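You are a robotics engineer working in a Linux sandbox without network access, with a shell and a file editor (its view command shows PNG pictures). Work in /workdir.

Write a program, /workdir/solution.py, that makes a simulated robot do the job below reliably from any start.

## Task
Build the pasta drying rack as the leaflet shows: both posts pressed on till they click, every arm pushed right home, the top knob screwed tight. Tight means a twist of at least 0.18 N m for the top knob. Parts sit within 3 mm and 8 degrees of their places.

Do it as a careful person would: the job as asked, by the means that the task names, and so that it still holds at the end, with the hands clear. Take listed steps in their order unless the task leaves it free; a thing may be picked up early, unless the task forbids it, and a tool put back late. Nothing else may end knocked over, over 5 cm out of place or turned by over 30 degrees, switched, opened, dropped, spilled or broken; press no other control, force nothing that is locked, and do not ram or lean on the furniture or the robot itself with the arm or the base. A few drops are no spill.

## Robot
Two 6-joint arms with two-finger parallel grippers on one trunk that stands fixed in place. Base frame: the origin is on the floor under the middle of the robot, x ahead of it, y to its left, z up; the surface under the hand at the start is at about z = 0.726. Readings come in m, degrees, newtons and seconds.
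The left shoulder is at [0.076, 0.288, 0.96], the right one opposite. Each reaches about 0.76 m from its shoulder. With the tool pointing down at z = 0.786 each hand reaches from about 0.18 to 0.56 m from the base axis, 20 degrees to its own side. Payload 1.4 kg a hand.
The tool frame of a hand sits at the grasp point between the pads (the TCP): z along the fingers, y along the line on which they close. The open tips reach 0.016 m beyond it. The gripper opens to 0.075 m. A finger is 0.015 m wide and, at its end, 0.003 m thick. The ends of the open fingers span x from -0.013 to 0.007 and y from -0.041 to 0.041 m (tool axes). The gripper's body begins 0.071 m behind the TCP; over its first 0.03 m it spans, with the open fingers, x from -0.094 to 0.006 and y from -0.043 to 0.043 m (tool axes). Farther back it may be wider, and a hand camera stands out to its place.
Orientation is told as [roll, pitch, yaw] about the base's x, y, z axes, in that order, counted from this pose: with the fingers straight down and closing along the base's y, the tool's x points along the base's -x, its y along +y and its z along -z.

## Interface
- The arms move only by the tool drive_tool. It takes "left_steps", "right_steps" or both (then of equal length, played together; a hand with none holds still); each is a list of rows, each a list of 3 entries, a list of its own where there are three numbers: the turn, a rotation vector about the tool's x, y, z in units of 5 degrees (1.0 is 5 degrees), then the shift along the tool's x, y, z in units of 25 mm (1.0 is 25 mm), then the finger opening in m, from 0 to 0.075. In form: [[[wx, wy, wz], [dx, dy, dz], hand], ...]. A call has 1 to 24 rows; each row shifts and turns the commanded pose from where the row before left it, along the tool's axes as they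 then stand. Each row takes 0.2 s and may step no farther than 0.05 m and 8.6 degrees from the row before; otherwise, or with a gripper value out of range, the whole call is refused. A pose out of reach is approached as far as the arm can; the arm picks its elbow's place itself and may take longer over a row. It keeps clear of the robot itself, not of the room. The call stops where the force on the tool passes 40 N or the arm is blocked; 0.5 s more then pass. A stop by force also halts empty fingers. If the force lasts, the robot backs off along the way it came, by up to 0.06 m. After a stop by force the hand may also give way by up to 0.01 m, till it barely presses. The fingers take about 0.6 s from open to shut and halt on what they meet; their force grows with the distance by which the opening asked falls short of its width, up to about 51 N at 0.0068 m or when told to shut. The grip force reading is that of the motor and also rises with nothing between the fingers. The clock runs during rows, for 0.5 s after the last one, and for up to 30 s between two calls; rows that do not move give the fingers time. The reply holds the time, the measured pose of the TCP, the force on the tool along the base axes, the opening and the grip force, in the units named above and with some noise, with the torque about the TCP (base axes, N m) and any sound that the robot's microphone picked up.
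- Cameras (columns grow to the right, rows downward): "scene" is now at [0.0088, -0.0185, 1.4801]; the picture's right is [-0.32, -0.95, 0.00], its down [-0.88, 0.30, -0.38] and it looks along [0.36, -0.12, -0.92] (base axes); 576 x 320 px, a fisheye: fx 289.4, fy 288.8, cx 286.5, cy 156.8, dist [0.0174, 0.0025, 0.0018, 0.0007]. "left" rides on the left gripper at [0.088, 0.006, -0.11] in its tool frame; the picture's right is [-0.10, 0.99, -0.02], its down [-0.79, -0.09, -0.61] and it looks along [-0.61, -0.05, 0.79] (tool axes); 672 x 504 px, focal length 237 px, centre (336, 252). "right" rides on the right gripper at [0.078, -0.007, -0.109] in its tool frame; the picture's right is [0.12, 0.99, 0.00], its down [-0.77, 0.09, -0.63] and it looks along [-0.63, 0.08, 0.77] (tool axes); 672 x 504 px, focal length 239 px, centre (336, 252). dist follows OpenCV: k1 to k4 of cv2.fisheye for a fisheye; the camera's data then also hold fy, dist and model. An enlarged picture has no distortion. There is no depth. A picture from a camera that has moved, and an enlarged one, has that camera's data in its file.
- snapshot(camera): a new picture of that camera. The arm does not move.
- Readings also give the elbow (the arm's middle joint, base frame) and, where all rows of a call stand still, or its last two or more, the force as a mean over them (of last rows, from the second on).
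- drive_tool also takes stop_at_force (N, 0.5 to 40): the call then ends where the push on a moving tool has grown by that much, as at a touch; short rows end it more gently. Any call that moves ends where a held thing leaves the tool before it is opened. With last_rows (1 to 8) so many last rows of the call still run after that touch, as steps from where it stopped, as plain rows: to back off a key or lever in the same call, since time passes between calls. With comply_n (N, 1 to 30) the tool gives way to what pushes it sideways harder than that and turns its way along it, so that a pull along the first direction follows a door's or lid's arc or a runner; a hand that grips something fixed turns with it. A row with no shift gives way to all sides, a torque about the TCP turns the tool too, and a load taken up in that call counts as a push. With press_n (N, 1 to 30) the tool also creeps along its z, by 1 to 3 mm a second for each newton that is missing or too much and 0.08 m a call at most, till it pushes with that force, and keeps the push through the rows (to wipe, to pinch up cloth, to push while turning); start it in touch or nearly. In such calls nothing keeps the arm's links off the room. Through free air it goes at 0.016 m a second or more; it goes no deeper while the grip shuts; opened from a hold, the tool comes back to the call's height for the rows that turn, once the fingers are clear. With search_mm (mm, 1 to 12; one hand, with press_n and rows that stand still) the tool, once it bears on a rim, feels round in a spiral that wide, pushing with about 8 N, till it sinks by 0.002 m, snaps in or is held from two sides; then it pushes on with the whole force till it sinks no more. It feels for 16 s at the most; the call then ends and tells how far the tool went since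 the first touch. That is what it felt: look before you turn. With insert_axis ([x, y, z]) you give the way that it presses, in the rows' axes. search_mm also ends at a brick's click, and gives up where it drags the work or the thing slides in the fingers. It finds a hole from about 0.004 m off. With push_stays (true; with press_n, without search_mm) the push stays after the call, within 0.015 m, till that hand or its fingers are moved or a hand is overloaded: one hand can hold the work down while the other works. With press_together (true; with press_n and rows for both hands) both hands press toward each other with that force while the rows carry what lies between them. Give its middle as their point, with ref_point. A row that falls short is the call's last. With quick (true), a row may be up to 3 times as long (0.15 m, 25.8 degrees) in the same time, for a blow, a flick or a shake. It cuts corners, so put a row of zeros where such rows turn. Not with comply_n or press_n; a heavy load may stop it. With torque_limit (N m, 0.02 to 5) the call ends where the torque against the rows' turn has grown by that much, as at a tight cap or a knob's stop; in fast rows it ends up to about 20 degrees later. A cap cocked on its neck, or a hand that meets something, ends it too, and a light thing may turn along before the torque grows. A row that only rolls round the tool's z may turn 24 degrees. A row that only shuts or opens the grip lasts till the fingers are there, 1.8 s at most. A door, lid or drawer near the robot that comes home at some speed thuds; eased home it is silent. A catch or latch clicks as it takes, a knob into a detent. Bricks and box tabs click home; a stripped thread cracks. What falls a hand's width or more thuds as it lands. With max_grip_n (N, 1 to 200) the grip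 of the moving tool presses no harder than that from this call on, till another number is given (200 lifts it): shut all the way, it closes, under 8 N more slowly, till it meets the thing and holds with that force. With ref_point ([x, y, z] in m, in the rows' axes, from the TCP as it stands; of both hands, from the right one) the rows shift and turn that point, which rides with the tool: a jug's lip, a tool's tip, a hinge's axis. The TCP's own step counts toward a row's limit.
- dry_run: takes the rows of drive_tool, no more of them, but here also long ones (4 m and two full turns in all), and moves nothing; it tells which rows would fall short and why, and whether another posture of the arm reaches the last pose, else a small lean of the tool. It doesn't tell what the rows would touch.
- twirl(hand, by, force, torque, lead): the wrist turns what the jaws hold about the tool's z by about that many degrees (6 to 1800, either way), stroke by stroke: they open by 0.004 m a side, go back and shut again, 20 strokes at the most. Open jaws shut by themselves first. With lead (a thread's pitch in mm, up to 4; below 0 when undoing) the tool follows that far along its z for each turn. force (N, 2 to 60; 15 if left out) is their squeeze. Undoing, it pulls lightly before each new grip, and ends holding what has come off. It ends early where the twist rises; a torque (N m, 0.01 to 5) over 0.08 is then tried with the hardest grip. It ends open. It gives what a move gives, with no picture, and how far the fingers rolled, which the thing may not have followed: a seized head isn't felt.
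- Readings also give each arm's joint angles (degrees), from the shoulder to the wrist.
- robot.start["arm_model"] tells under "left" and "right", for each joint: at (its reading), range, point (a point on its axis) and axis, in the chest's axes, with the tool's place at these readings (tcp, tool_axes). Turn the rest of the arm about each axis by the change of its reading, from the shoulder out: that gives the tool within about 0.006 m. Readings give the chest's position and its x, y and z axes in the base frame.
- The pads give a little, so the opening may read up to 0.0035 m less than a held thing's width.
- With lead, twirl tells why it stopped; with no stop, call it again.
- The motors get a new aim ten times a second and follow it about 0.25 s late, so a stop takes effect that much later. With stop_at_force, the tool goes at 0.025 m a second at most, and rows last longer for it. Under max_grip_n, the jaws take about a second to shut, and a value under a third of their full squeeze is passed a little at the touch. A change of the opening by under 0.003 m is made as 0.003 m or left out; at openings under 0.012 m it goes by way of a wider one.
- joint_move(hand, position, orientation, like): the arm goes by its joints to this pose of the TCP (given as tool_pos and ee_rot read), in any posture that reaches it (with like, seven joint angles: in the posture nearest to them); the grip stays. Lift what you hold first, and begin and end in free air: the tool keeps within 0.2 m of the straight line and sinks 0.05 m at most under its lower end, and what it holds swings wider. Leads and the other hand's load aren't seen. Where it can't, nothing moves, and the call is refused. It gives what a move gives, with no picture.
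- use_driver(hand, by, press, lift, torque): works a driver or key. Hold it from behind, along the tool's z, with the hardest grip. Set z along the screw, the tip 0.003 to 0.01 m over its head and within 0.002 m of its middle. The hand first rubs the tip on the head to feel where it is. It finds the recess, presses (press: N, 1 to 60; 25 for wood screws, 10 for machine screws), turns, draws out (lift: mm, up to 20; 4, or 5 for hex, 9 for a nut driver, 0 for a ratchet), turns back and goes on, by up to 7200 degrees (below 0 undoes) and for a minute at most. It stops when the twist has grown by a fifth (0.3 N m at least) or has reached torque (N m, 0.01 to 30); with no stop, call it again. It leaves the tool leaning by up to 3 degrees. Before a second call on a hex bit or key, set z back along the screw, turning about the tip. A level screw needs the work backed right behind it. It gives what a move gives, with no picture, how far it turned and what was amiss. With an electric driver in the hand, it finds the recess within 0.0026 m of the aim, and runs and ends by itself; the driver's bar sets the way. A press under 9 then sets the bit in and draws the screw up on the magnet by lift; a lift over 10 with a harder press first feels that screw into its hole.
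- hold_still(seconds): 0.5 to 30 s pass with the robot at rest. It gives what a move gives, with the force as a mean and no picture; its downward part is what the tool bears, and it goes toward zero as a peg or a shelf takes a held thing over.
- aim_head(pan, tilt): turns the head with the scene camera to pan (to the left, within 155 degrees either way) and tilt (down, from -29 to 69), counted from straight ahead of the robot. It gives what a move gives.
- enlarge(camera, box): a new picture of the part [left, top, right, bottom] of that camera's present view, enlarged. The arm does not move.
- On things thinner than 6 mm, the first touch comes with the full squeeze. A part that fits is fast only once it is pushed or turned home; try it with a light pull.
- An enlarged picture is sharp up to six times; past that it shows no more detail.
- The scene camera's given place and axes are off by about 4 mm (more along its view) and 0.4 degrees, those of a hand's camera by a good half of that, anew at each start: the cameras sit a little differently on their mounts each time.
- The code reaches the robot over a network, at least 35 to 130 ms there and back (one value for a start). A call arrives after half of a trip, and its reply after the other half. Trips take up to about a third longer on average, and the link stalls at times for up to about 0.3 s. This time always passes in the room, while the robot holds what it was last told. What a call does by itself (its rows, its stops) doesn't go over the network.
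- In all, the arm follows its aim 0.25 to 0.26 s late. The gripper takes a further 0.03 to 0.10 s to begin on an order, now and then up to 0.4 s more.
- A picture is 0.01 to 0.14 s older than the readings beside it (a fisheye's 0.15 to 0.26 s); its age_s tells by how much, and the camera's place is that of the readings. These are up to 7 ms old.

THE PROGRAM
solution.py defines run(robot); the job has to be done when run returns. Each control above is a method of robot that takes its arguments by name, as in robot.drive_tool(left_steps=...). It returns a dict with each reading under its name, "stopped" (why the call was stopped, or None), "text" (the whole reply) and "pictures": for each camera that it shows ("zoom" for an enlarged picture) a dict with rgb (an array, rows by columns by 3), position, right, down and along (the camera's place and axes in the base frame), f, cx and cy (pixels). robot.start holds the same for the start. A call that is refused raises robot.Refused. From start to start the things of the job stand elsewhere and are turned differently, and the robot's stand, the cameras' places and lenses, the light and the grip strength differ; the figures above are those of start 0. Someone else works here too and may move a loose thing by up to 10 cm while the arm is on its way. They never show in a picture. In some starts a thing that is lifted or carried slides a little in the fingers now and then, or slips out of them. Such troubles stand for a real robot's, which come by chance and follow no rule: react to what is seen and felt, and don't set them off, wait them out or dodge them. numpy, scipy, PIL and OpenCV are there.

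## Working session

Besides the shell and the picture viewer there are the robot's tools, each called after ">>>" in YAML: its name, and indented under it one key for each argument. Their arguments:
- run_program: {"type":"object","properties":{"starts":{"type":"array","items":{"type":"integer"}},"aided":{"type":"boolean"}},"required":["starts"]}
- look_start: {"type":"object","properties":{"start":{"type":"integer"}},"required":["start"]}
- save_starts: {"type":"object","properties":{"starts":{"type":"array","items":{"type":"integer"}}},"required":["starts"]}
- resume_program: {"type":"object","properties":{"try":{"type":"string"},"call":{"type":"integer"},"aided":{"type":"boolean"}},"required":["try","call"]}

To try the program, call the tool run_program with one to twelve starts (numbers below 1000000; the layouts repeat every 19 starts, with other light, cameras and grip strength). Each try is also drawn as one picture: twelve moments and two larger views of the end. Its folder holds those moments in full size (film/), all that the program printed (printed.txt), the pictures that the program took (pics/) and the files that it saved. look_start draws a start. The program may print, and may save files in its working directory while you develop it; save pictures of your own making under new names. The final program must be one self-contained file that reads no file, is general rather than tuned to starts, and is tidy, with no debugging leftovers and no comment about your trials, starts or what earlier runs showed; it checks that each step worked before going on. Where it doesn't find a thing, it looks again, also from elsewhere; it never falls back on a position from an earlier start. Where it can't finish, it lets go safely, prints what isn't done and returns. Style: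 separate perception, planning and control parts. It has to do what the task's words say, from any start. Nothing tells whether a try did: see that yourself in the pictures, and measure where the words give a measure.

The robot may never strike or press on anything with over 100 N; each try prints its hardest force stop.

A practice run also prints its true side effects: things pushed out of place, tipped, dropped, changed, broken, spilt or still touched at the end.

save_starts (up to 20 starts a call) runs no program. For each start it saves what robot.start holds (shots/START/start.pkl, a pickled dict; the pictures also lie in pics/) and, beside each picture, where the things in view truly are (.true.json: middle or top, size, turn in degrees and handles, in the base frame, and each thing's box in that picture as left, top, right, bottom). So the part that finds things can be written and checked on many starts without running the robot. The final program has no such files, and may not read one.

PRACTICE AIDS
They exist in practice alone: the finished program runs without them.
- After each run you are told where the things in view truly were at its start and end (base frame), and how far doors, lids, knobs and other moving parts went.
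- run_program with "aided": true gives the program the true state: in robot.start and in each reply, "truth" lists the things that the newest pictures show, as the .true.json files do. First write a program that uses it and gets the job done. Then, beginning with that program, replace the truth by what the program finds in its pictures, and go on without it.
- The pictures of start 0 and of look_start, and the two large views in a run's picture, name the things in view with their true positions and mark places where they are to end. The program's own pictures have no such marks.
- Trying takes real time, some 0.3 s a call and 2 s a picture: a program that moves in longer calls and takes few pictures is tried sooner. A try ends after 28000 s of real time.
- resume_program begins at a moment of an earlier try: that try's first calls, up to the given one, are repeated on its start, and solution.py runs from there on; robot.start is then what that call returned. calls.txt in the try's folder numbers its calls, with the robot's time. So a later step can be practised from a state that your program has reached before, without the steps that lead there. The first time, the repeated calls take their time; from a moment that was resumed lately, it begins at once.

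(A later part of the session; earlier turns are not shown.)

```bash
cd /workdir && ls && wc -l src/*.py && cat src/h_control.py
```

```text
__pycache__
dev
pics
runs
shots
solution.py
src
start0
view
worlds
   212 src/a_geometry.py
   104 src/b_shapes.py
   170 src/c_parts.py
   189 src/c_world.py
   244 src/d_vision.py
   225 src/e_survey.py
   292 src/f_eyes.py
   394 src/g_planning.py
   196 src/h_control.py
   319 src/i_skills.py
   240 src/j_job.py
  2585 total
# ======================================================================================
# Control: driving the soft arms
# ======================================================================================


class Link:
    """Passes calls to the robot, and each reply's readings on to the world."""

    def __init__(self, robot, world):
        self.robot, self.world = robot, world
        self.start = self.reply = robot.start

    def call(self, name, **arguments):
        try:
            reply = getattr(self.robot, name)(**arguments)
        except self.robot.Refused as refusal:
            raise Trouble(f"the robot refused {name}: {refusal}") from None
        if "left_tool_pos" in reply:
            self.reply = reply
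            for hand in self.world.hands:
                hand.update(reply)
        for hand in self.world.hands:
            if hand.mate and any(sound in str(reply.get("heard")) for sound in ("snap", "click")):
                hand.held.clicked = True
        return reply


class Controller:
    """Moves the arms. It keeps track of each commanded pose, from which the rows of a call go on."""

    FRICTION = np.array([0.43, 0.38, 0.5, 0.62, 0.66, 0.6]) * DEG
    SCATTER = np.array([0.2, 0.17, 0.2, 0.13, 0.08, 0.08]) * DEG
    STRETCHED = np.array([0, 0.6, 0.6, 0.2, 0, 0]) * DEG
    STIFFNESS = np.array([80.0, 80.0, 80.0, 10.0, 10.0, 10.0])
    FLEX, MOST_WINDUP = 0.06, 27 * DEG

    def __init__(self, link, world, planner):
        self.link, self.world, self.planner = link, world, planner

    @staticmethod
    def strides(hand, path):
        """The steps between rows of joints, where 1 is the longest that a row may take."""
        poses = hand.kinematics.forward(path)
        steps = inv(poses[:-1]) @ poses[1:]
        return np.maximum(norm(steps[:, :3, 3]) / 0.045, norm(rot_log(steps)) / (7.5 * DEG)) + 1e-9

    def play(self, paths):
        """Commands each hand through its rows of joints, all together."""
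        count = max(map(len, paths.values()))
        paths = {hand: np.array([self.commanded(hand), *path] + [path[-1]] * (count - len(path))) for hand, path in paths.items()}
        pieces = np.ceil(np.max([self.strides(*item) for item in paths.items()], 0) / 1.03).astype(int)
        steps = {}
        for hand, path in paths.items():
            rows = steps[hand.name + "_steps"] = []
            for T in hand.kinematics.forward(np.vstack([np.linspace(a, b, n + 1)[1:] for a, b, n in zip(path, path[1:], pieces)])):
                step, hand.aim = gap(inv(hand.aim) @ T).round(9), T
                rows.append([(step[3:] / (5 * DEG)).tolist(), (step[:3] / 0.025).tolist(), float(hand.opening)])
        for first in range(0, pieces.sum(), 24):
            reply = self.link.call("drive_tool", **{key: rows[first:first + 24] for key, rows in steps.items()})
            if reply["stopped"] or any("hand out of reach" in key for key in reply):
                short = any(norm(difference(hand.aim, hand.reading) / units(12, 6)) > 1 for hand in paths)
                for hand in paths:
                    hand.aim, hand.flex = hand.reading, np.zeros(6)
                for hand in () if reply["stopped"] else paths:
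                    self.jump(hand, hand.joints)
                if reply["stopped"] or short:
                    raise Trouble(reply["stopped"] or "a pose was out of reach")
                return

    def jump(self, hand, joints):
        """Lets the robot find its own way to these joints, which sets the commanded pose anew."""
        T = hand.kinematics.forward(joints)
        angles = Rotation.from_matrix(T[:3, :3] @ np.diag([-1.0, 1.0, -1.0])).as_euler("xyz", degrees=True)
        self.link.call("joint_move", hand=hand.name, position=T[:3, 3].tolist(), orientation=angles.tolist(),
                       like=np.insert(joints / DEG, 2, 0).tolist())
        hand.aim = T

    def lead(self, hand, joints, ways, spring=0):
        """How far the command has to run ahead of joints that move these ways (-1 to 1), against friction and sag.

        spring is how far each joint's spring is to be wound up besides, to push on something.
        """
        own = hand.kinematics.weight(joints) / self.STIFFNESS
        load = -9.81 * (Kit.MASS[hand.held.kind] if hand.held else 0) * hand.kinematics.jacobian(joints)[2] / self.STIFFNESS - spring
        return (self.FRICTION + 0.15 * np.abs(own + load)) * ways - 0.025 * own - load

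    def rows(self, hand, waypoints, pace):
        """Rows along joint waypoints that start and end gently; pace 1 is the longest step allowed."""
        dense = np.vstack([leg(a, b, 0.5 * DEG) for a, b in zip(waypoints, waypoints[1:])])
        way, speed = np.r_[0, np.cumsum(self.strides(hand, dense))], [1.0]
        while sum(speed) * pace < way[-1]:
            count = len(speed) + 1
            speed = [min(1.0, (i + 1) / 3, (count - i) / 3) for i in range(count)]
        marks = np.cumsum(speed) / sum(speed) * way[-1]
        return np.array([np.interp(marks, way, column) for column in dense.T]).T

    def commanded(self, hand):
        return hand.kinematics.inverse(hand.aim)

    def travel(self, hand, goal):
        """Takes an arm to these joints by a free route."""
        route = self.planner.route(hand, goal)
        rows = self.rows(hand, [self.commanded(hand)] + route[1:], 0.7 if hand.held else 1.0)
        self.play({hand: rows})
        self.jump(hand, goal + self.lead(hand, goal, np.clip((goal - hand.joints) / (0.4 * DEG), -0.8, 0.8)))

    @staticmethod
    def line(hand, T, count):
        """So many rows of joints that take the tool to this pose, with what it holds going straight."""
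        ends = hand.tool.world @ hand.point, T @ hand.point
        return hand.solve(np.array([blend(*ends, t) for t in np.linspace(0, 1, count)]) @ inv(hand.point))

    def glide(self, goals, pace=0.25):
        """Moves each hand's tool in a straight line to its goal."""
        paths = {}
        for hand, T in goals.items():
            line = self.line(hand, T, 16)
            margins = hand.kinematics.margin(line)
            if margins.min() < min(margins[0], 0) - 1.5 * DEG:
                raise Trouble(f"the {hand.name} hand can't reach along its line")
            rows = self.rows(hand, line, pace)
            ways = np.clip(np.diff(np.r_[line[:1], rows], axis=0) / (0.1 * DEG), -1, 1)
            led = [q + self.lead(hand, q, way) for q, way in zip(rows, ways)]
            paths[hand] = [*led, led[-1], rows[-1]]
        self.play(paths)

    def correction(self, hand, T, leeway):
        """How far a tool is from its goal in leeways, now and after a tap, and the steps of the fewest joints for that tap.

        leeway tells what it may be off along and round the axes of the held part, or else of the tool.
        """
        now, goal = hand.tool.world @ hand.point, T @ hand.point
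        weigh = np.kron(np.eye(2), goal[:3, :3].T) / leeway[:, None]
        slopes, miss = weigh @ hand.kinematics.jacobian(hand.joints, now[:3, 3]), weigh @ difference(goal, now)
        scatter = self.SCATTER + self.STRETCHED * min(1, np.exp((48 * DEG - hand.joints[2]) / (12 * DEG)))
        options = []
        for used in list(itertools.product((0, 1), repeat=6))[1:]:
            step = np.linalg.lstsq(np.r_[slopes * used, np.eye(6) / (10 * DEG)], np.r_[miss, np.zeros(6)], rcond=None)[0]
            left, noise = norm(miss - slopes @ step), norm(norm(slopes.T) * scatter * used)
            options.append((np.hypot(3 * left, noise), np.hypot(left, noise), step * used))
        return norm(miss), *min(options, key=lambda option: option[0])[1:]

    def tap(self, steps, learn=True):
        """Knocks joints over their friction by these steps, and learns how hard a knock that takes."""
        before, paths = {hand: hand.joints for hand in steps}, {}
        for hand, step in steps.items():
            q, ways = hand.joints, np.sign(step) * np.where(step > 0, *hand.stiction)
            knock = q + self.lead(hand, q, ways) + step + np.clip(0.2 * step, -0.2 * DEG, 0.2 * DEG)
            paths[hand] = [knock, knock, q + step + self.lead(hand, q, 0)]
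        self.play(paths)
        for hand, step in steps.items():
            log('tap', hand.name[0], (step / DEG).round(2), ((hand.joints - before[hand]) / DEG).round(2))
            if learn:
                went = (hand.joints - before[hand]) * np.sign(step)
                lack = np.where(went < 0.04 * DEG, np.maximum(np.abs(step), 0.13 * DEG), 0.5 * (np.abs(step) - went))
                change = np.clip(lack / (self.lead(hand, hand.joints, 1) - self.lead(hand, hand.joints, 0)), -0.2, 0.3)
                hand.stiction = np.clip(hand.stiction + change * np.array([step > 0, step < 0]), 0.5, 3)

    def settle(self, goals, leeway=units(1.5, 2), tries=8):
        """Taps the joints until each tool is within the leeway of its goal, or as near as taps will bring it."""
        for k in range(tries):
            fixes = {hand: self.correction(hand, T, leeway) for hand, T in goals.items()}
            steps = {hand: step for hand, (miss, after, step) in fixes.items() if miss > max(1, after * (0.5 + k / tries))}
            if not steps:
                break
            self.tap(steps)

    def press(self, goals, loads):
        """Leans each tool toward its goal, where it would put this force and torque on the held part's end.

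        Each joint is a spring, so each is commanded beyond its place by its own share of the load.
        Returns False, without moving, where the joints can't be wound up so far.
        """
        paths, springs = {}, {}
        count = 2 + int(max(norm(difference(T, hand.tool.world)[3:]) for hand, T in goals.items()) / (3 * DEG))
        for hand, T in goals.items():
            line, paths[hand] = self.line(hand, T, count), []
            for before, joints in zip(line, line[1:]):
                point = (hand.pose_at(joints) @ hand.point)[:3, 3]
                spring = springs[hand] = hand.kinematics.jacobian(joints, point).T @ loads[hand] / self.STIFFNESS
                windup = self.lead(hand, joints, np.clip((joints - before) / (0.25 * DEG), -0.8, 0.8), spring)
                paths[hand].append(joints + windup + self.FLEX * spring - hand.flex)
                if not np.abs(windup).max() < self.MOST_WINDUP or hand.kinematics.margin(paths[hand][-1]) < -1.5 * DEG:
                    return False
        for hand, path in paths.items():
            hand.flex = self.FLEX * springs[hand]
            paths[hand] = [(self.commanded(hand) + path[0]) / 2, *path, path[-1], path[-1]]
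        self.play(paths)
        return True

    def grip(self, openings):
        for hand, opening in openings.items():
            hand.opening = opening
        self.play({hand: [self.commanded(hand)] * 3 for hand in openings})
```

```bash
cd /workdir && cat src/i_skills.py
```

```text
# ======================================================================================
# Control: handling single parts
# ======================================================================================


class Skills:
    """Steps that move and look in turn. Each raises Trouble if it didn't work."""

    HOME, STROKE, TWIST, IDLE_TWIST = 2.2 * MM, 90 * DEG, 0.26, 0.1

    def __init__(self, world, eyes, planner, control):
        self.world, self.eyes, self.planner, self.control = world, eyes, planner, control
        self.latest = []

    def move(self, hand, T):
        hand.tool.local = np.eye(4)
        self.control.travel(hand, hand.solve(T))

    def resting(self, hand):
        return norm(difference(hand.tool.world, self.planner.rest_pose(hand))[:3]) < 0.03

    def rest(self, *hands):
        for hand in hands:
            if not self.resting(hand):
                self.move(hand, self.planner.rest_pose(hand))

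    def take(self, *holds):
        """Closes the fingers on loose parts, or on parts of the rack."""
        busy, self.latest = [hold.hand for hold in holds], list(holds)
        self.rest(*(hand for hand in self.world.hands if hand not in busy and not hand.held))
        for hold in holds:
            log("hold", hold.part.kind, hold.hand.name, "%.1f" % hold.cost, mm(hold.grasp)[2], "tilt %.0f" % (np.arctan2(-hold.grasp[2, 0], hold.grasp[2, 2]) / DEG % 360), "%.0f" % (hold.opening / MM), hold.part.middle)
            hold.part.world, hold.hand.opening = hold.origin, hold.opening
            self.move(hold.hand, hover(hold.part, hold.origin @ hold.grasp))
        if holds[0].part.parent:
            self.check(busy)
        goals = {}
        for hold in holds:
            part = hold.part
            if part.parent is None and not self.eyes.locate(hold.hand, part):
                raise Trouble(f"the {part.kind} isn't where it was")
            goals[hold.hand] = part.world @ (np.eye(4) if part.kind == "hub" else respun(part.world, hold.origin)) @ hold.grasp
        self.control.glide(goals)
        self.control.settle(goals, units((1.5, 1, 1.5), 2))
        self.control.grip({hand: 0 for hand in goals})
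        log("take", part.kind, *[(mm(inv(T) @ hand.tool.world), hand.width) for hand, T in goals.items()])
        missed = [hold for hold in holds if not self.grips(hold.hand, hold.part)]
        if missed:
            self.latest = missed
            raise Trouble(f"the fingers missed the {part.kind}")

    def grips(self, hand, part):
        """Whether the fingers stand as they do on this part. The pads give more on a wide, round one."""
        width = CARRYING[part.kind].width * self.world.kit.mm
        return 0.85 * width - 2 * MM < hand.width < width + 2 * MM

    def let_go(self, *hands):
        self.control.grip({hand: min(Hand.OPEN, hand.width + 16 * MM) for hand in hands})
        for hand in hands:
            hand.held = hand.mate = None
        self.control.glide({hand: self.planner.retreat(hand) for hand in hands})

    def pick(self, *holds):
        if holds:
            self.take(*holds)
            for hold in holds:
                hold.hand.carry(hold.part)
            self.control.glide({hold.hand: shift(HOVER * Z) @ hold.hand.tool.world for hold in holds})
        for hold in holds:
            self.inspect(hold.hand)

    def inspect(self, hand):
        if not self.grips(hand, hand.held) or not self.eyes.in_hand(hand):
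            raise Trouble(f"the {hand.held.kind} has slipped")

    def put_down(self, hand, goal):
        part = hand.held
        tool_at = lambda height: shift(height * Z) @ goal @ inv(part.local)
        unload = {hand: np.r_[-9.81 * Kit.MASS[part.kind] * Z, 0 * Z]}
        self.move(hand, tool_at(HOVER))
        if hand.width < 4 * MM:
            raise Trouble(f"the {part.kind} has slipped")
        self.eyes.in_hand(hand)
        self.control.glide({hand: tool_at(5 * MM)})
        self.control.settle({hand: tool_at(3 * MM)}, tries=3)
        self.control.press({hand: tool_at(-3 * MM)}, unload)
        self.control.press({hand: hand.tool.world}, unload)
        part.attach(None)
        part.world = goal
        self.let_go(hand)

    def relay(self, hold):
        """Lays a loose part elsewhere."""
        self.pick(hold)
        self.put_down(hold.hand, hold.goal)
        if not self.eyes.locate(hold.hand, hold.part, 3):
            raise Trouble(f"the {hold.part.kind} isn't where it was put")

    def check(self, hands, across=2):
        if not self.eyes.rack(hands, across):
            raise Trouble("the rack isn't as it was")

    def look(self, mate, across=2):
        if not self.grips(mate.hand, mate.part):
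            raise Trouble(f"the {mate.part.kind} has slipped")
        if not self.eyes.mating(mate, across):
            self.inspect(mate.hand)
            if not self.eyes.mating(mate, 6):
                raise Trouble(f"the {mate.part.kind} and its seat aren't both seen")

    def align(self, mate):
        """Brings a held part onto the axis of its seat, just short of touching."""
        self.control.glide({mate.hand: mate.tool_at(mate.entry + 6 * MM)})
        for gap_mm in (3, 2, 2, 2):
            self.control.settle({mate.hand: mate.tool_at(mate.entry + gap_mm * MM)}, units((0.6, 0.6, 1.2), 2))
            self.look(mate)
            if norm(mate.offset[:2]) < 0.8 * MM and norm(mate.offset[3:]) < 2.5 * DEG:
                break

    def lean(self, mates, force, ahead, spin=0, twist=0):
        goals = {mate.hand: mate.tool_at(max(mate.height - ahead, min(mate.height, -3 * MM)), spin) for mate in mates}
        done = self.control.press(goals, {mate.hand: -np.kron((force, twist), mate.home[:3, 2]) for mate in mates})
        log("lean", force, done, *[(mate.offset / units(1, 1)).round(1) for mate in mates], *[mate.hand.force for mate in mates])
        return done

    def present(self, hand, under, errand):
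        """Brings the held part before a seat on the part under it. Returns the two as a mate."""
        goal = self.planner.best_goal(hand, errand)
        if goal is None:
            raise Trouble(f"the {hand.held.kind} can't be brought to its seat as it is held")
        mate = Mate(hand, under, errand.seats[[T is goal for T in errand.goals].index(True)])
        self.move(hand, mate.tool_at(mate.entry + STAND_OFF))
        self.inspect(hand)
        return mate

    def enter(self, mate):
        """Starts a part into its seat with a light push and a twist to and fro. After misses it aims a little aside."""
        hand, hand.mate = mate.hand, mate
        depth, force, wiggle = {"arm": (3.2 * MM, 1.5, 0), "knob": (3.5 * MM, 3, 25 * DEG)}.get(mate.part.kind, (5 * MM, 4, 2 * DEG))
        self.look(mate)
        for aside_mm in (0, 0, 1.3, -1.3, 2.4, -2.4):
            mate.aside = aside_mm * MM * mate.blind_way
            self.align(mate)
            for _ in range(3):
                if mate.height > mate.entry - 2 * MM:
                    step = self.control.correction(hand, mate.tool_at(mate.height - 2.5 * MM), units((0.6, 0.6, 0.8), 2))[-1]
                    self.control.tap({hand: step}, False)
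                    log("creep", (mate.offset / units(1, 1)).round(1))
            for _ in range(2):
                for share, spin in ((0, 0), (0.5, wiggle), (1, -wiggle)):
                    if mate.height > mate.entry - depth - 1.5 * MM:
                        self.lean([mate], share * force, 3 * MM, spin)
                self.lean([mate], 0, 0, mate.offset[5])
                self.look(mate, 3)
                if mate.height < mate.entry - depth:
                    hand.origin, mate.aside = None, np.zeros(3)
                    return
        raise Trouble(f"the {mate.part.kind} doesn't go in")

    def push(self, mate, most):
        """Pushes a part along its axis, harder whenever it hardly moves, till it clicks. Returns the force that it came to."""
        force, borne = 2, 0
        with contextlib.suppress(Trouble):
            for _ in range(40):
                before = mate.height
                if force > most or mate.part.clicked or before < -12 * MM or not self.lean([mate], force, 4 * MM if force < 8 else 2 * MM):
                    break
                force, borne = force + 4 * (before - mate.height < 1.5 * MM), force
            for share in (0.5, 0):
                self.lean([mate], share * borne, 0)
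        return borne

    def work_in(self, mates, hard):
        """Pushes two opposite arms toward each other and twists them to and fro. Tells whether they stopped under a firm push.

        Where the hands seem to go on beyond home, the fingers are sliding along the arms.
        """
        force, rise, most, slide = (16, 3, 22, 5 * MM) if hard else (12, 1, 16, 1 * MM)
        left, stalled = [np.inf, np.inf], False
        for share in (0.3, 0.65):
            self.lean(mates, share * force, 2 * MM)
        while not stalled and len(left) < 12 and force > 5 and np.ptp([mate.height for mate in mates]) < 15 * MM:
            if all(self.lean(mates, force, 2 * MM, spin * DEG) for spin in (10, -10)):
                left.append(sum(mate.height for mate in mates))
                force, stalled = min(force + rise, most), left[-3] - left[-1] < 2 * MM or left[-2] < -slide
            else:
                force = most = force - 2
        for share in (0.8, 0.4, 0):
            self.lean(mates, share * force, 0)
        return stalled and force >= 10

    def wind_back(self, mate):
        """Opens the fingers round the knob and swings them back for a new stroke. Returns how far the rack has turned."""
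        hand, knob, foot = mate.hand, mate.part, self.world.foot
        facing = lambda: inv(mate.under.world) @ frame(mate.home[:3, 2], mate.home[:3, 3] - hand.kinematics.base, mate.home[:3, 3])
        height, before = mate.height, foot.world
        self.control.grip({hand: hand.width + 14 * MM})
        mate.seat, knob.local = facing(), inv(self.planner.screwing_grasp())
        self.control.glide({hand: mate.tool_at(height, self.STROKE / 2)}, 0.6)
        knob.parent, knob.seat, knob.local = mate.under, mate.seat, mate.seat @ shift(height * Z)
        self.check([hand], 3)
        mate.seat = facing()
        return difference(foot.world, before)[5]

    def regrip(self, mate, spin):
        hand, knob = mate.hand, mate.part
        knob.world = mate.home @ shift(mate.height * Z) @ turn(2, spin)
        goal = {hand: knob.world @ self.planner.screwing_grasp()}
        if spin != self.STROKE / 2:
            self.control.glide(goal)
        self.control.settle(goal, units((1.5, 1, 1.5), 2), 3)
        self.control.grip({hand: 0})
        knob.attach(hand.tool)
        if not self.grips(hand, knob):
            raise Trouble("the fingers missed the knob")

    def stroke(self, mate, spot):
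        """Turns the knob by one stroke, drawing the rack back toward its spot if it has crept. Returns the twist that it took."""
        crept = (self.world.foot.middle - spot) * (1, 1, 0)
        mate.aside = -crept * 8 * MM / max(norm(crept), 16 * MM)
        self.lean([mate], 6, 0.5 * MM, -self.STROKE / 2)
        twist = mate.hand.torque[2]
        self.lean([mate], 0, 0, mate.offset[5])
        mate.aside = np.zeros(3)
        return twist

    def screw(self, mate):
        """Runs the knob down until it sinks no more or the rack turns with it, and then tightens it. Tells whether it is tight."""
        idle, heights, forces, spot = [], [np.inf] * 5, [16, 16, 18, 18, 20, 20], self.world.foot.middle
        while forces and len(idle) < 45:
            turned = self.wind_back(mate)
            heights.append(mate.height)
            if idle and (abs(turned) > 6 * DEG or heights[-6] - heights[-1] < 0.3 * MM):
                self.regrip(mate, 30 * DEG)
                if self.tighten(mate, forces.pop(0), np.median(idle + [self.IDLE_TWIST] * 3)):
                    return True
            else:
                self.regrip(mate, self.STROKE / 2)
                idle.append(self.stroke(mate, spot))
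        return False

    def tighten(self, mate, force, idle):
        """Bears down so that the rack can't turn, and turns the knob on until the twist has grown enough over the idle one.

        The joints' friction shows in that reading too, so it is believed only after a good way.
        """
        twists, tight = [], False
        for share in (0.3, 0.65, 1):
            self.lean([mate], share * force, 0, mate.offset[5])
        for spin in range(26, -40, -4):
            if not tight and self.lean([mate], force, 0, spin * DEG, 0.8 * self.TWIST):
                twists.append(mate.hand.torque[2] - idle)
                tight = len(twists) >= 7 and np.mean(twists[-3:]) >= self.TWIST
        log("tighten", force, idle, np.round(twists, 2))
        for share in (1, 0.65, 0.3, 0):
            self.lean([mate], share * force, 0, mate.offset[5])
        return tight

    def release(self, *mates):
        for mate in mates:
            part, height = mate.part, np.clip(mate.height, 0, mate.entry)
            part.parent, part.seat, part.local = mate.under, mate.seat, mate.seat @ shift(height * Z)
        self.let_go(*(mate.hand for mate in mates))

    def gauge(self, *mates):
        """Lets go of parts in their seats, measures how deep they sit, and takes the hands away."""
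        hands = [mate.hand for mate in mates]
        self.release(*mates)
        self.check(hands, 4)
        self.rest(*hands)
        if not all(mate.part.gauged and mate.part.offset[2] < self.HOME for mate in mates):
            self.check([])

    def seize(self, *holds):
        """Takes hold of parts that are in their seats. Returns them as mates."""
        self.take(*holds)
        for hold in holds:
            part, under = hold.part, hold.part.parent
            seat = part.seat @ respun(part.seat, part.local)
            hold.hand.carry(part)
            hold.hand.mate, hold.hand.origin = Mate(hold.hand, under, seat), None
        return [hold.hand.mate for hold in holds]

    def regrasp(self, parts):
        """Takes hold of each of these parts in its seat, with one of the hands given for it."""
        holds = [self.planner.choose(part, Errand(hands, [part.world]), PRESSING[part.kind]) for part, hands in parts.items()]
        if None in holds:
            raise Trouble("a part of the rack can't be reached")
        return self.seize(*holds) if holds else []

    def swing(self, hold):
        """Turns and slides the whole rack by one of its hubs."""
        hand, hub, foot = hold.hand, hold.part, self.world.foot
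        mate, = self.seize(hold)
        start = hub.world
        self.control.glide({hand: hold.goal @ inv(hub.local)}, 0.4)
        self.control.settle({hand: hold.goal @ inv(hub.local)}, units(3, 2), 3)
        self.control.press({hand: hand.tool.world}, {hand: np.zeros(6)})
        went = difference(hub.world, start)
        foot.world = shift(*went[:2], 0) @ foot.world @ turn(2, went[5])
        hub.world = mate.home
        self.release(mate)
        self.check([hand], 5)

    def free(self, hand, keep):
        """Draws a hand back after a trouble. A part in its seat is left there, and any other is laid down unless it is to be kept."""
        part, mate = hand.held, hand.mate
        self.control.press({hand: hand.tool.world}, {hand: np.zeros(6)})
        if mate and (hand.origin is None or hand.width < 4 * MM):
            self.release(mate)
        elif part is None or hand.width < 4 * MM:
            self.world.forget(part)
            self.let_go(hand)
        else:
            if mate:
                self.control.glide({hand: shift((mate.entry + STAND_OFF - mate.height) * mate.home[:3, 2]) @ hand.tool.world}, 0.1)
                hand.mate = None
            if not keep:
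                self.put_down(hand, self.planner.way_back(hand))
```

```bash
cd /workdir && cat src/j_job.py
```

```text
# ======================================================================================
# The job
# ======================================================================================


class Job:
    """The leaflet's steps. Each does only what is still undone, so after any trouble the build is simply begun again."""

    def __init__(self, robot):
        self.world = World(robot.start)
        self.link = Link(robot, self.world)
        self.planner = Planner(self.world)
        self.eyes = Eyes(self.link, self.world)
        self.control = Controller(self.link, self.world, self.planner)
        self.skills = Skills(self.world, self.eyes, self.planner, self.control)
        self.site = None

    def prepare(self):
        """Finds the work, and the errors of the arms and the cameras."""
        world = self.world
        for hand in world.hands:
            self.control.jump(hand, hand.solve(self.planner.rest_pose(hand)))
        for pan in (0, 15, -15):
            self.eyes.aim(pan)
            tiles = self.eyes.first_survey()
            if tiles:
                break
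        else:
            raise Trouble("the board and the foot aren't seen")
        sights = {hand: [] for hand in world.hands}
        for hand in world.hands:
            for joints in self.planner.lookouts(hand, 6):
                self.control.travel(hand, joints)
                view = self.eyes.sight(hand, 30)
                sights[hand] += [view] * (view is not None)
                hand.rezero()
            self.skills.rest(hand)
        result = self.eyes.calibrate(tiles, sights)
        log("calibrated", [len(v) for v in sights.values()], "%.1f" % result.cost, "scale %.4f" % (world.kit.mm / MM), *[(h.zero / DEG).round(1) for h in world.hands], self.eyes.missing())
        self.search()
        self.site = self.planner.site()

    def provide(self, kind, errand, spoken_for=()):
        """A hold by which a loose part of this kind can be brought to a goal. If need be, one is first laid elsewhere."""
        world, sides = self.world, [hand.side for hand in errand.hands]
        for detours in range(5):
            parts = [part for part in world.loose(kind) if part not in spoken_for]
            parts.sort(key=lambda part: norm(part.middle - self.site[:3, 3]))
            parts = [part for part in parts if np.sign(place(inv(self.site), part.middle)[1]) in sides] or parts
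            hold = self.planner.direct(parts, errand)
            cost = hold.cost if hold else np.inf
            detour = self.planner.detour(parts, errand, cost + 2) if cost > Planner.AWKWARD and detours < 4 else None
            if detour is None:
                break
            self.skills.relay(detour)
        if hold is None:
            raise Trouble(f"there is no {kind} that can be taken")
        return hold

    def place_foot(self):
        world = self.world
        if world.foot is None:
            raise Trouble("the foot isn't seen")
        if len(world.rack) == 1 and norm(world.foot.world[:2, 3] - self.site[:2, 3]) > 20 * MM:
            errand = Errand(world.hands, [self.site @ turn(2, yaw * DEG) for yaw in range(30, 360, 60)], HOVER * Z)
            self.skills.relay(self.provide("foot", errand))

    def clear_site(self):
        """Lays aside the parts that would be out of reach under the rack's arms."""
        world = self.world
        for part in world.loose("knob") + world.loose("short post") + world.loose("hub"):
            if norm((part.middle - world.foot.middle)[:2]) < 0.175:
                hold = self.planner.choose(part, self.planner.aside(part, part.world, world.hands), MOVING[part.kind])
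                if hold:
                    self.skills.relay(hold)

    def stack(self, kind, under):
        """Sets a post, a hub or the knob on the part under it, and brings it home."""
        world, skills = self.world, self.skills
        if not world.on(under, kind):
            errand = Errand.onto(under, kind, world.kit.seats(kind, under.kind), world.hands)
            hold = self.provide(kind, errand)
            skills.pick(hold)
            mate = skills.present(hold.hand, under, errand)
            skills.enter(mate)
            self.seat(mate, False)
        part, = world.on(under, kind)
        if not part.home:
            self.seat(*skills.regrasp({part: world.hands}), True)
        if not part.home:
            raise Trouble(f"the {kind} doesn't go home")
        return part

    def seat(self, mate, again):
        """A knob has to be tight, and a post has to click, unless it stays right down under a second hard push."""
        part, skills = mate.part, self.skills
        if part.kind == "knob":
            sure, force = skills.screw(mate), 0
        else:
            force = skills.push(mate, 8 if part.kind == "hub" else 34)
            sure = part.clicked or part.kind == "hub"
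        skills.gauge(mate)
        part.home = part.offset[2] < skills.HOME if sure else again and force >= 30 and part.offset[2] < skills.HOME / 2
        save(self, part.kind[:4] + str(len(self.world.rack)))

    def face(self, hub, hole):
        """Turns the rack on its site until this hole faces the left hand."""
        for _ in range(5):
            angle = wrap(heading(self.site[:3, 1]) - heading(hub.world[:3, 0]) - hole * np.pi / 3)
            slide = (self.site - hub.world)[:3, 3] * (1, 1, 0)
            log("face", angle / DEG, slide / MM)
            if abs(angle) < 6 * DEG and norm(slide) < 25 * MM:
                return
            slide *= min(1, 30 * MM / norm(slide))
            goals = [shift(slide) @ hub.world @ turn(2, np.clip(angle, -most * DEG, most * DEG)) for most in (70, 35)]
            hold = self.planner.choose(hub, Errand(self.world.hands, goals, costs=(0, 5)), PRESSING["hub"])
            if hold is None:
                return
            self.skills.swing(hold)
            self.skills.rest(hold.hand)

    def fetch_arms(self, hub, errands):
        """Has each of these hands bring an arm before its hole. They pick them up at once where there is room."""
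        holds = {}
        for hand, errand in errands.items():
            if not hand.held:
                holds[hand] = self.provide("arm", errand, [hold.part for hold in holds.values()])
        if len(holds) == 2 and sum(hand.side * hold.part.middle[1] for hand, hold in holds.items()) > 0.22:
            self.skills.pick(*holds.values())
        for hand in holds:
            if not hand.held:
                self.skills.rest(self.world.other(hand))
                self.skills.pick(holds[hand])
        return [self.skills.present(hand, hub, errand) for hand, errand in errands.items()]

    def pair(self, hub, first):
        """Pushes arms into two opposite holes at once, so that each hand bears the push of the other."""
        world, skills = self.world, self.skills
        self.face(hub, first)
        errands, started = {}, {}
        for hand, hole in zip(world.hands, (first, (first + 3) % 6)):
            if world.arm_in(hub, hole):
                started[world.arm_in(hub, hole)] = [hand]
            else:
                seats = [world.kit.seats("arm", "hub")[hole] @ turn(2, spin * DEG) for spin in (0, -10, 10)]
                errands[hand] = Errand.onto(hub, "arm", seats, [hand])
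        mates = self.fetch_arms(hub, errands)
        for mate in mates:
            skills.enter(mate)
        mates += skills.regrasp(started)
        stalled = skills.work_in(mates, hard=not errands)
        skills.gauge(*mates)
        for mate in mates:
            mate.part.home = stalled and mate.part.offset[2] < skills.HOME
        log("pair", stalled, *[(mate.part.offset / units(1, 1)).round(1) for mate in mates])
        save(self, "pair%d" % len(world.rack))

    def fill(self, hub):
        """Gives a hub its six arms."""
        world = self.world
        for _ in range(7):
            arms = [world.arm_in(hub, hole) for hole in range(6)]
            holes = [hole for hole in range(6) if not all(arm and arm.home for arm in arms[hole % 3::3])]
            if not holes:
                return
            if len(world.rack) == 3:
                self.clear_site()
            self.pair(hub, min(holes, key=lambda k: angle_between((hub.world @ world.kit.mouth(k))[:3, 2], self.site[:3, 1])))
        raise Trouble("an arm doesn't go home")

    def build(self):
        self.place_foot()
        post = self.stack("long post", self.world.foot)
        self.fill(self.stack("hub", post))
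        stub = self.stack("short post", post)
        self.fill(self.stack("hub", stub))
        self.stack("knob", stub)

    def search(self):
        """Looks for parts that are missing: with the head turned, and then from the hands."""
        world, eyes = self.world, self.eyes
        if eyes.missing():
            for pan in (30, -30):
                eyes.aim(pan)
                eyes.complete(Survey(world, eyes.tiles()))
            eyes.aim(0)
        for hand in world.hands:
            for joints in self.planner.lookouts(hand, 4) if eyes.missing() and not hand.held else ():
                self.control.travel(hand, joints)
                view = eyes.sight(hand)
                if view:
                    eyes.complete(Survey(world, view[:1]))
            self.skills.rest(hand)

    def recover(self, keep):
        """Gets the hands clear and finds out how things stand. With keep, a hand may hold on to a drying arm."""
        self.planner.failed += self.skills.latest
        self.skills.latest = []
        for hand in self.world.hands:
            if hand.held or not self.skills.resting(hand):
                self.skills.free(hand, keep and hand.held is not None and hand.held.kind == "arm")
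        self.skills.rest(*self.world.hands)
        self.eyes.resurvey()
        self.search()
        log("recovered", self.eyes.missing())

    def undone(self):
        counts = {kind: count - sum(p.kind == kind and p.home for p in self.world.parts) for kind, count in Kit.COUNT.items()}
        return ", ".join(f"{count} x {kind}" for kind, count in counts.items() if count and kind != "foot")

    def work(self):
        """Builds the rack, taking stock after each trouble. Gives up when troubles go on without any headway."""
        setbacks, before = 0, None
        while setbacks < 7:
            try:
                if self.site is None:
                    self.prepare()
                elif setbacks:
                    self.recover(setbacks == 1)
                self.build()
                return
            except (Trouble, ValueError) as trouble:
                say("Trouble:", trouble if isinstance(trouble, Trouble) else __import__("traceback").format_exc())
                save(self, "trouble%d" % DEV["n"])
                setbacks, before = 1 + setbacks * (self.undone() == before), self.undone()

    def leave(self):
        """Lets go of everything and takes the hands out of the way."""
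        for hand in self.world.hands:
            with contextlib.suppress(Trouble, ValueError):
                if hand.held or not self.skills.resting(hand):
                    self.skills.free(hand, False)
                self.skills.rest(hand)


def run(robot):
    job = Job(robot)
    job.work()
    job.leave()
    print(f"Not done, still to be fitted: {job.undone()}." if job.undone() else "The rack is built.")
```

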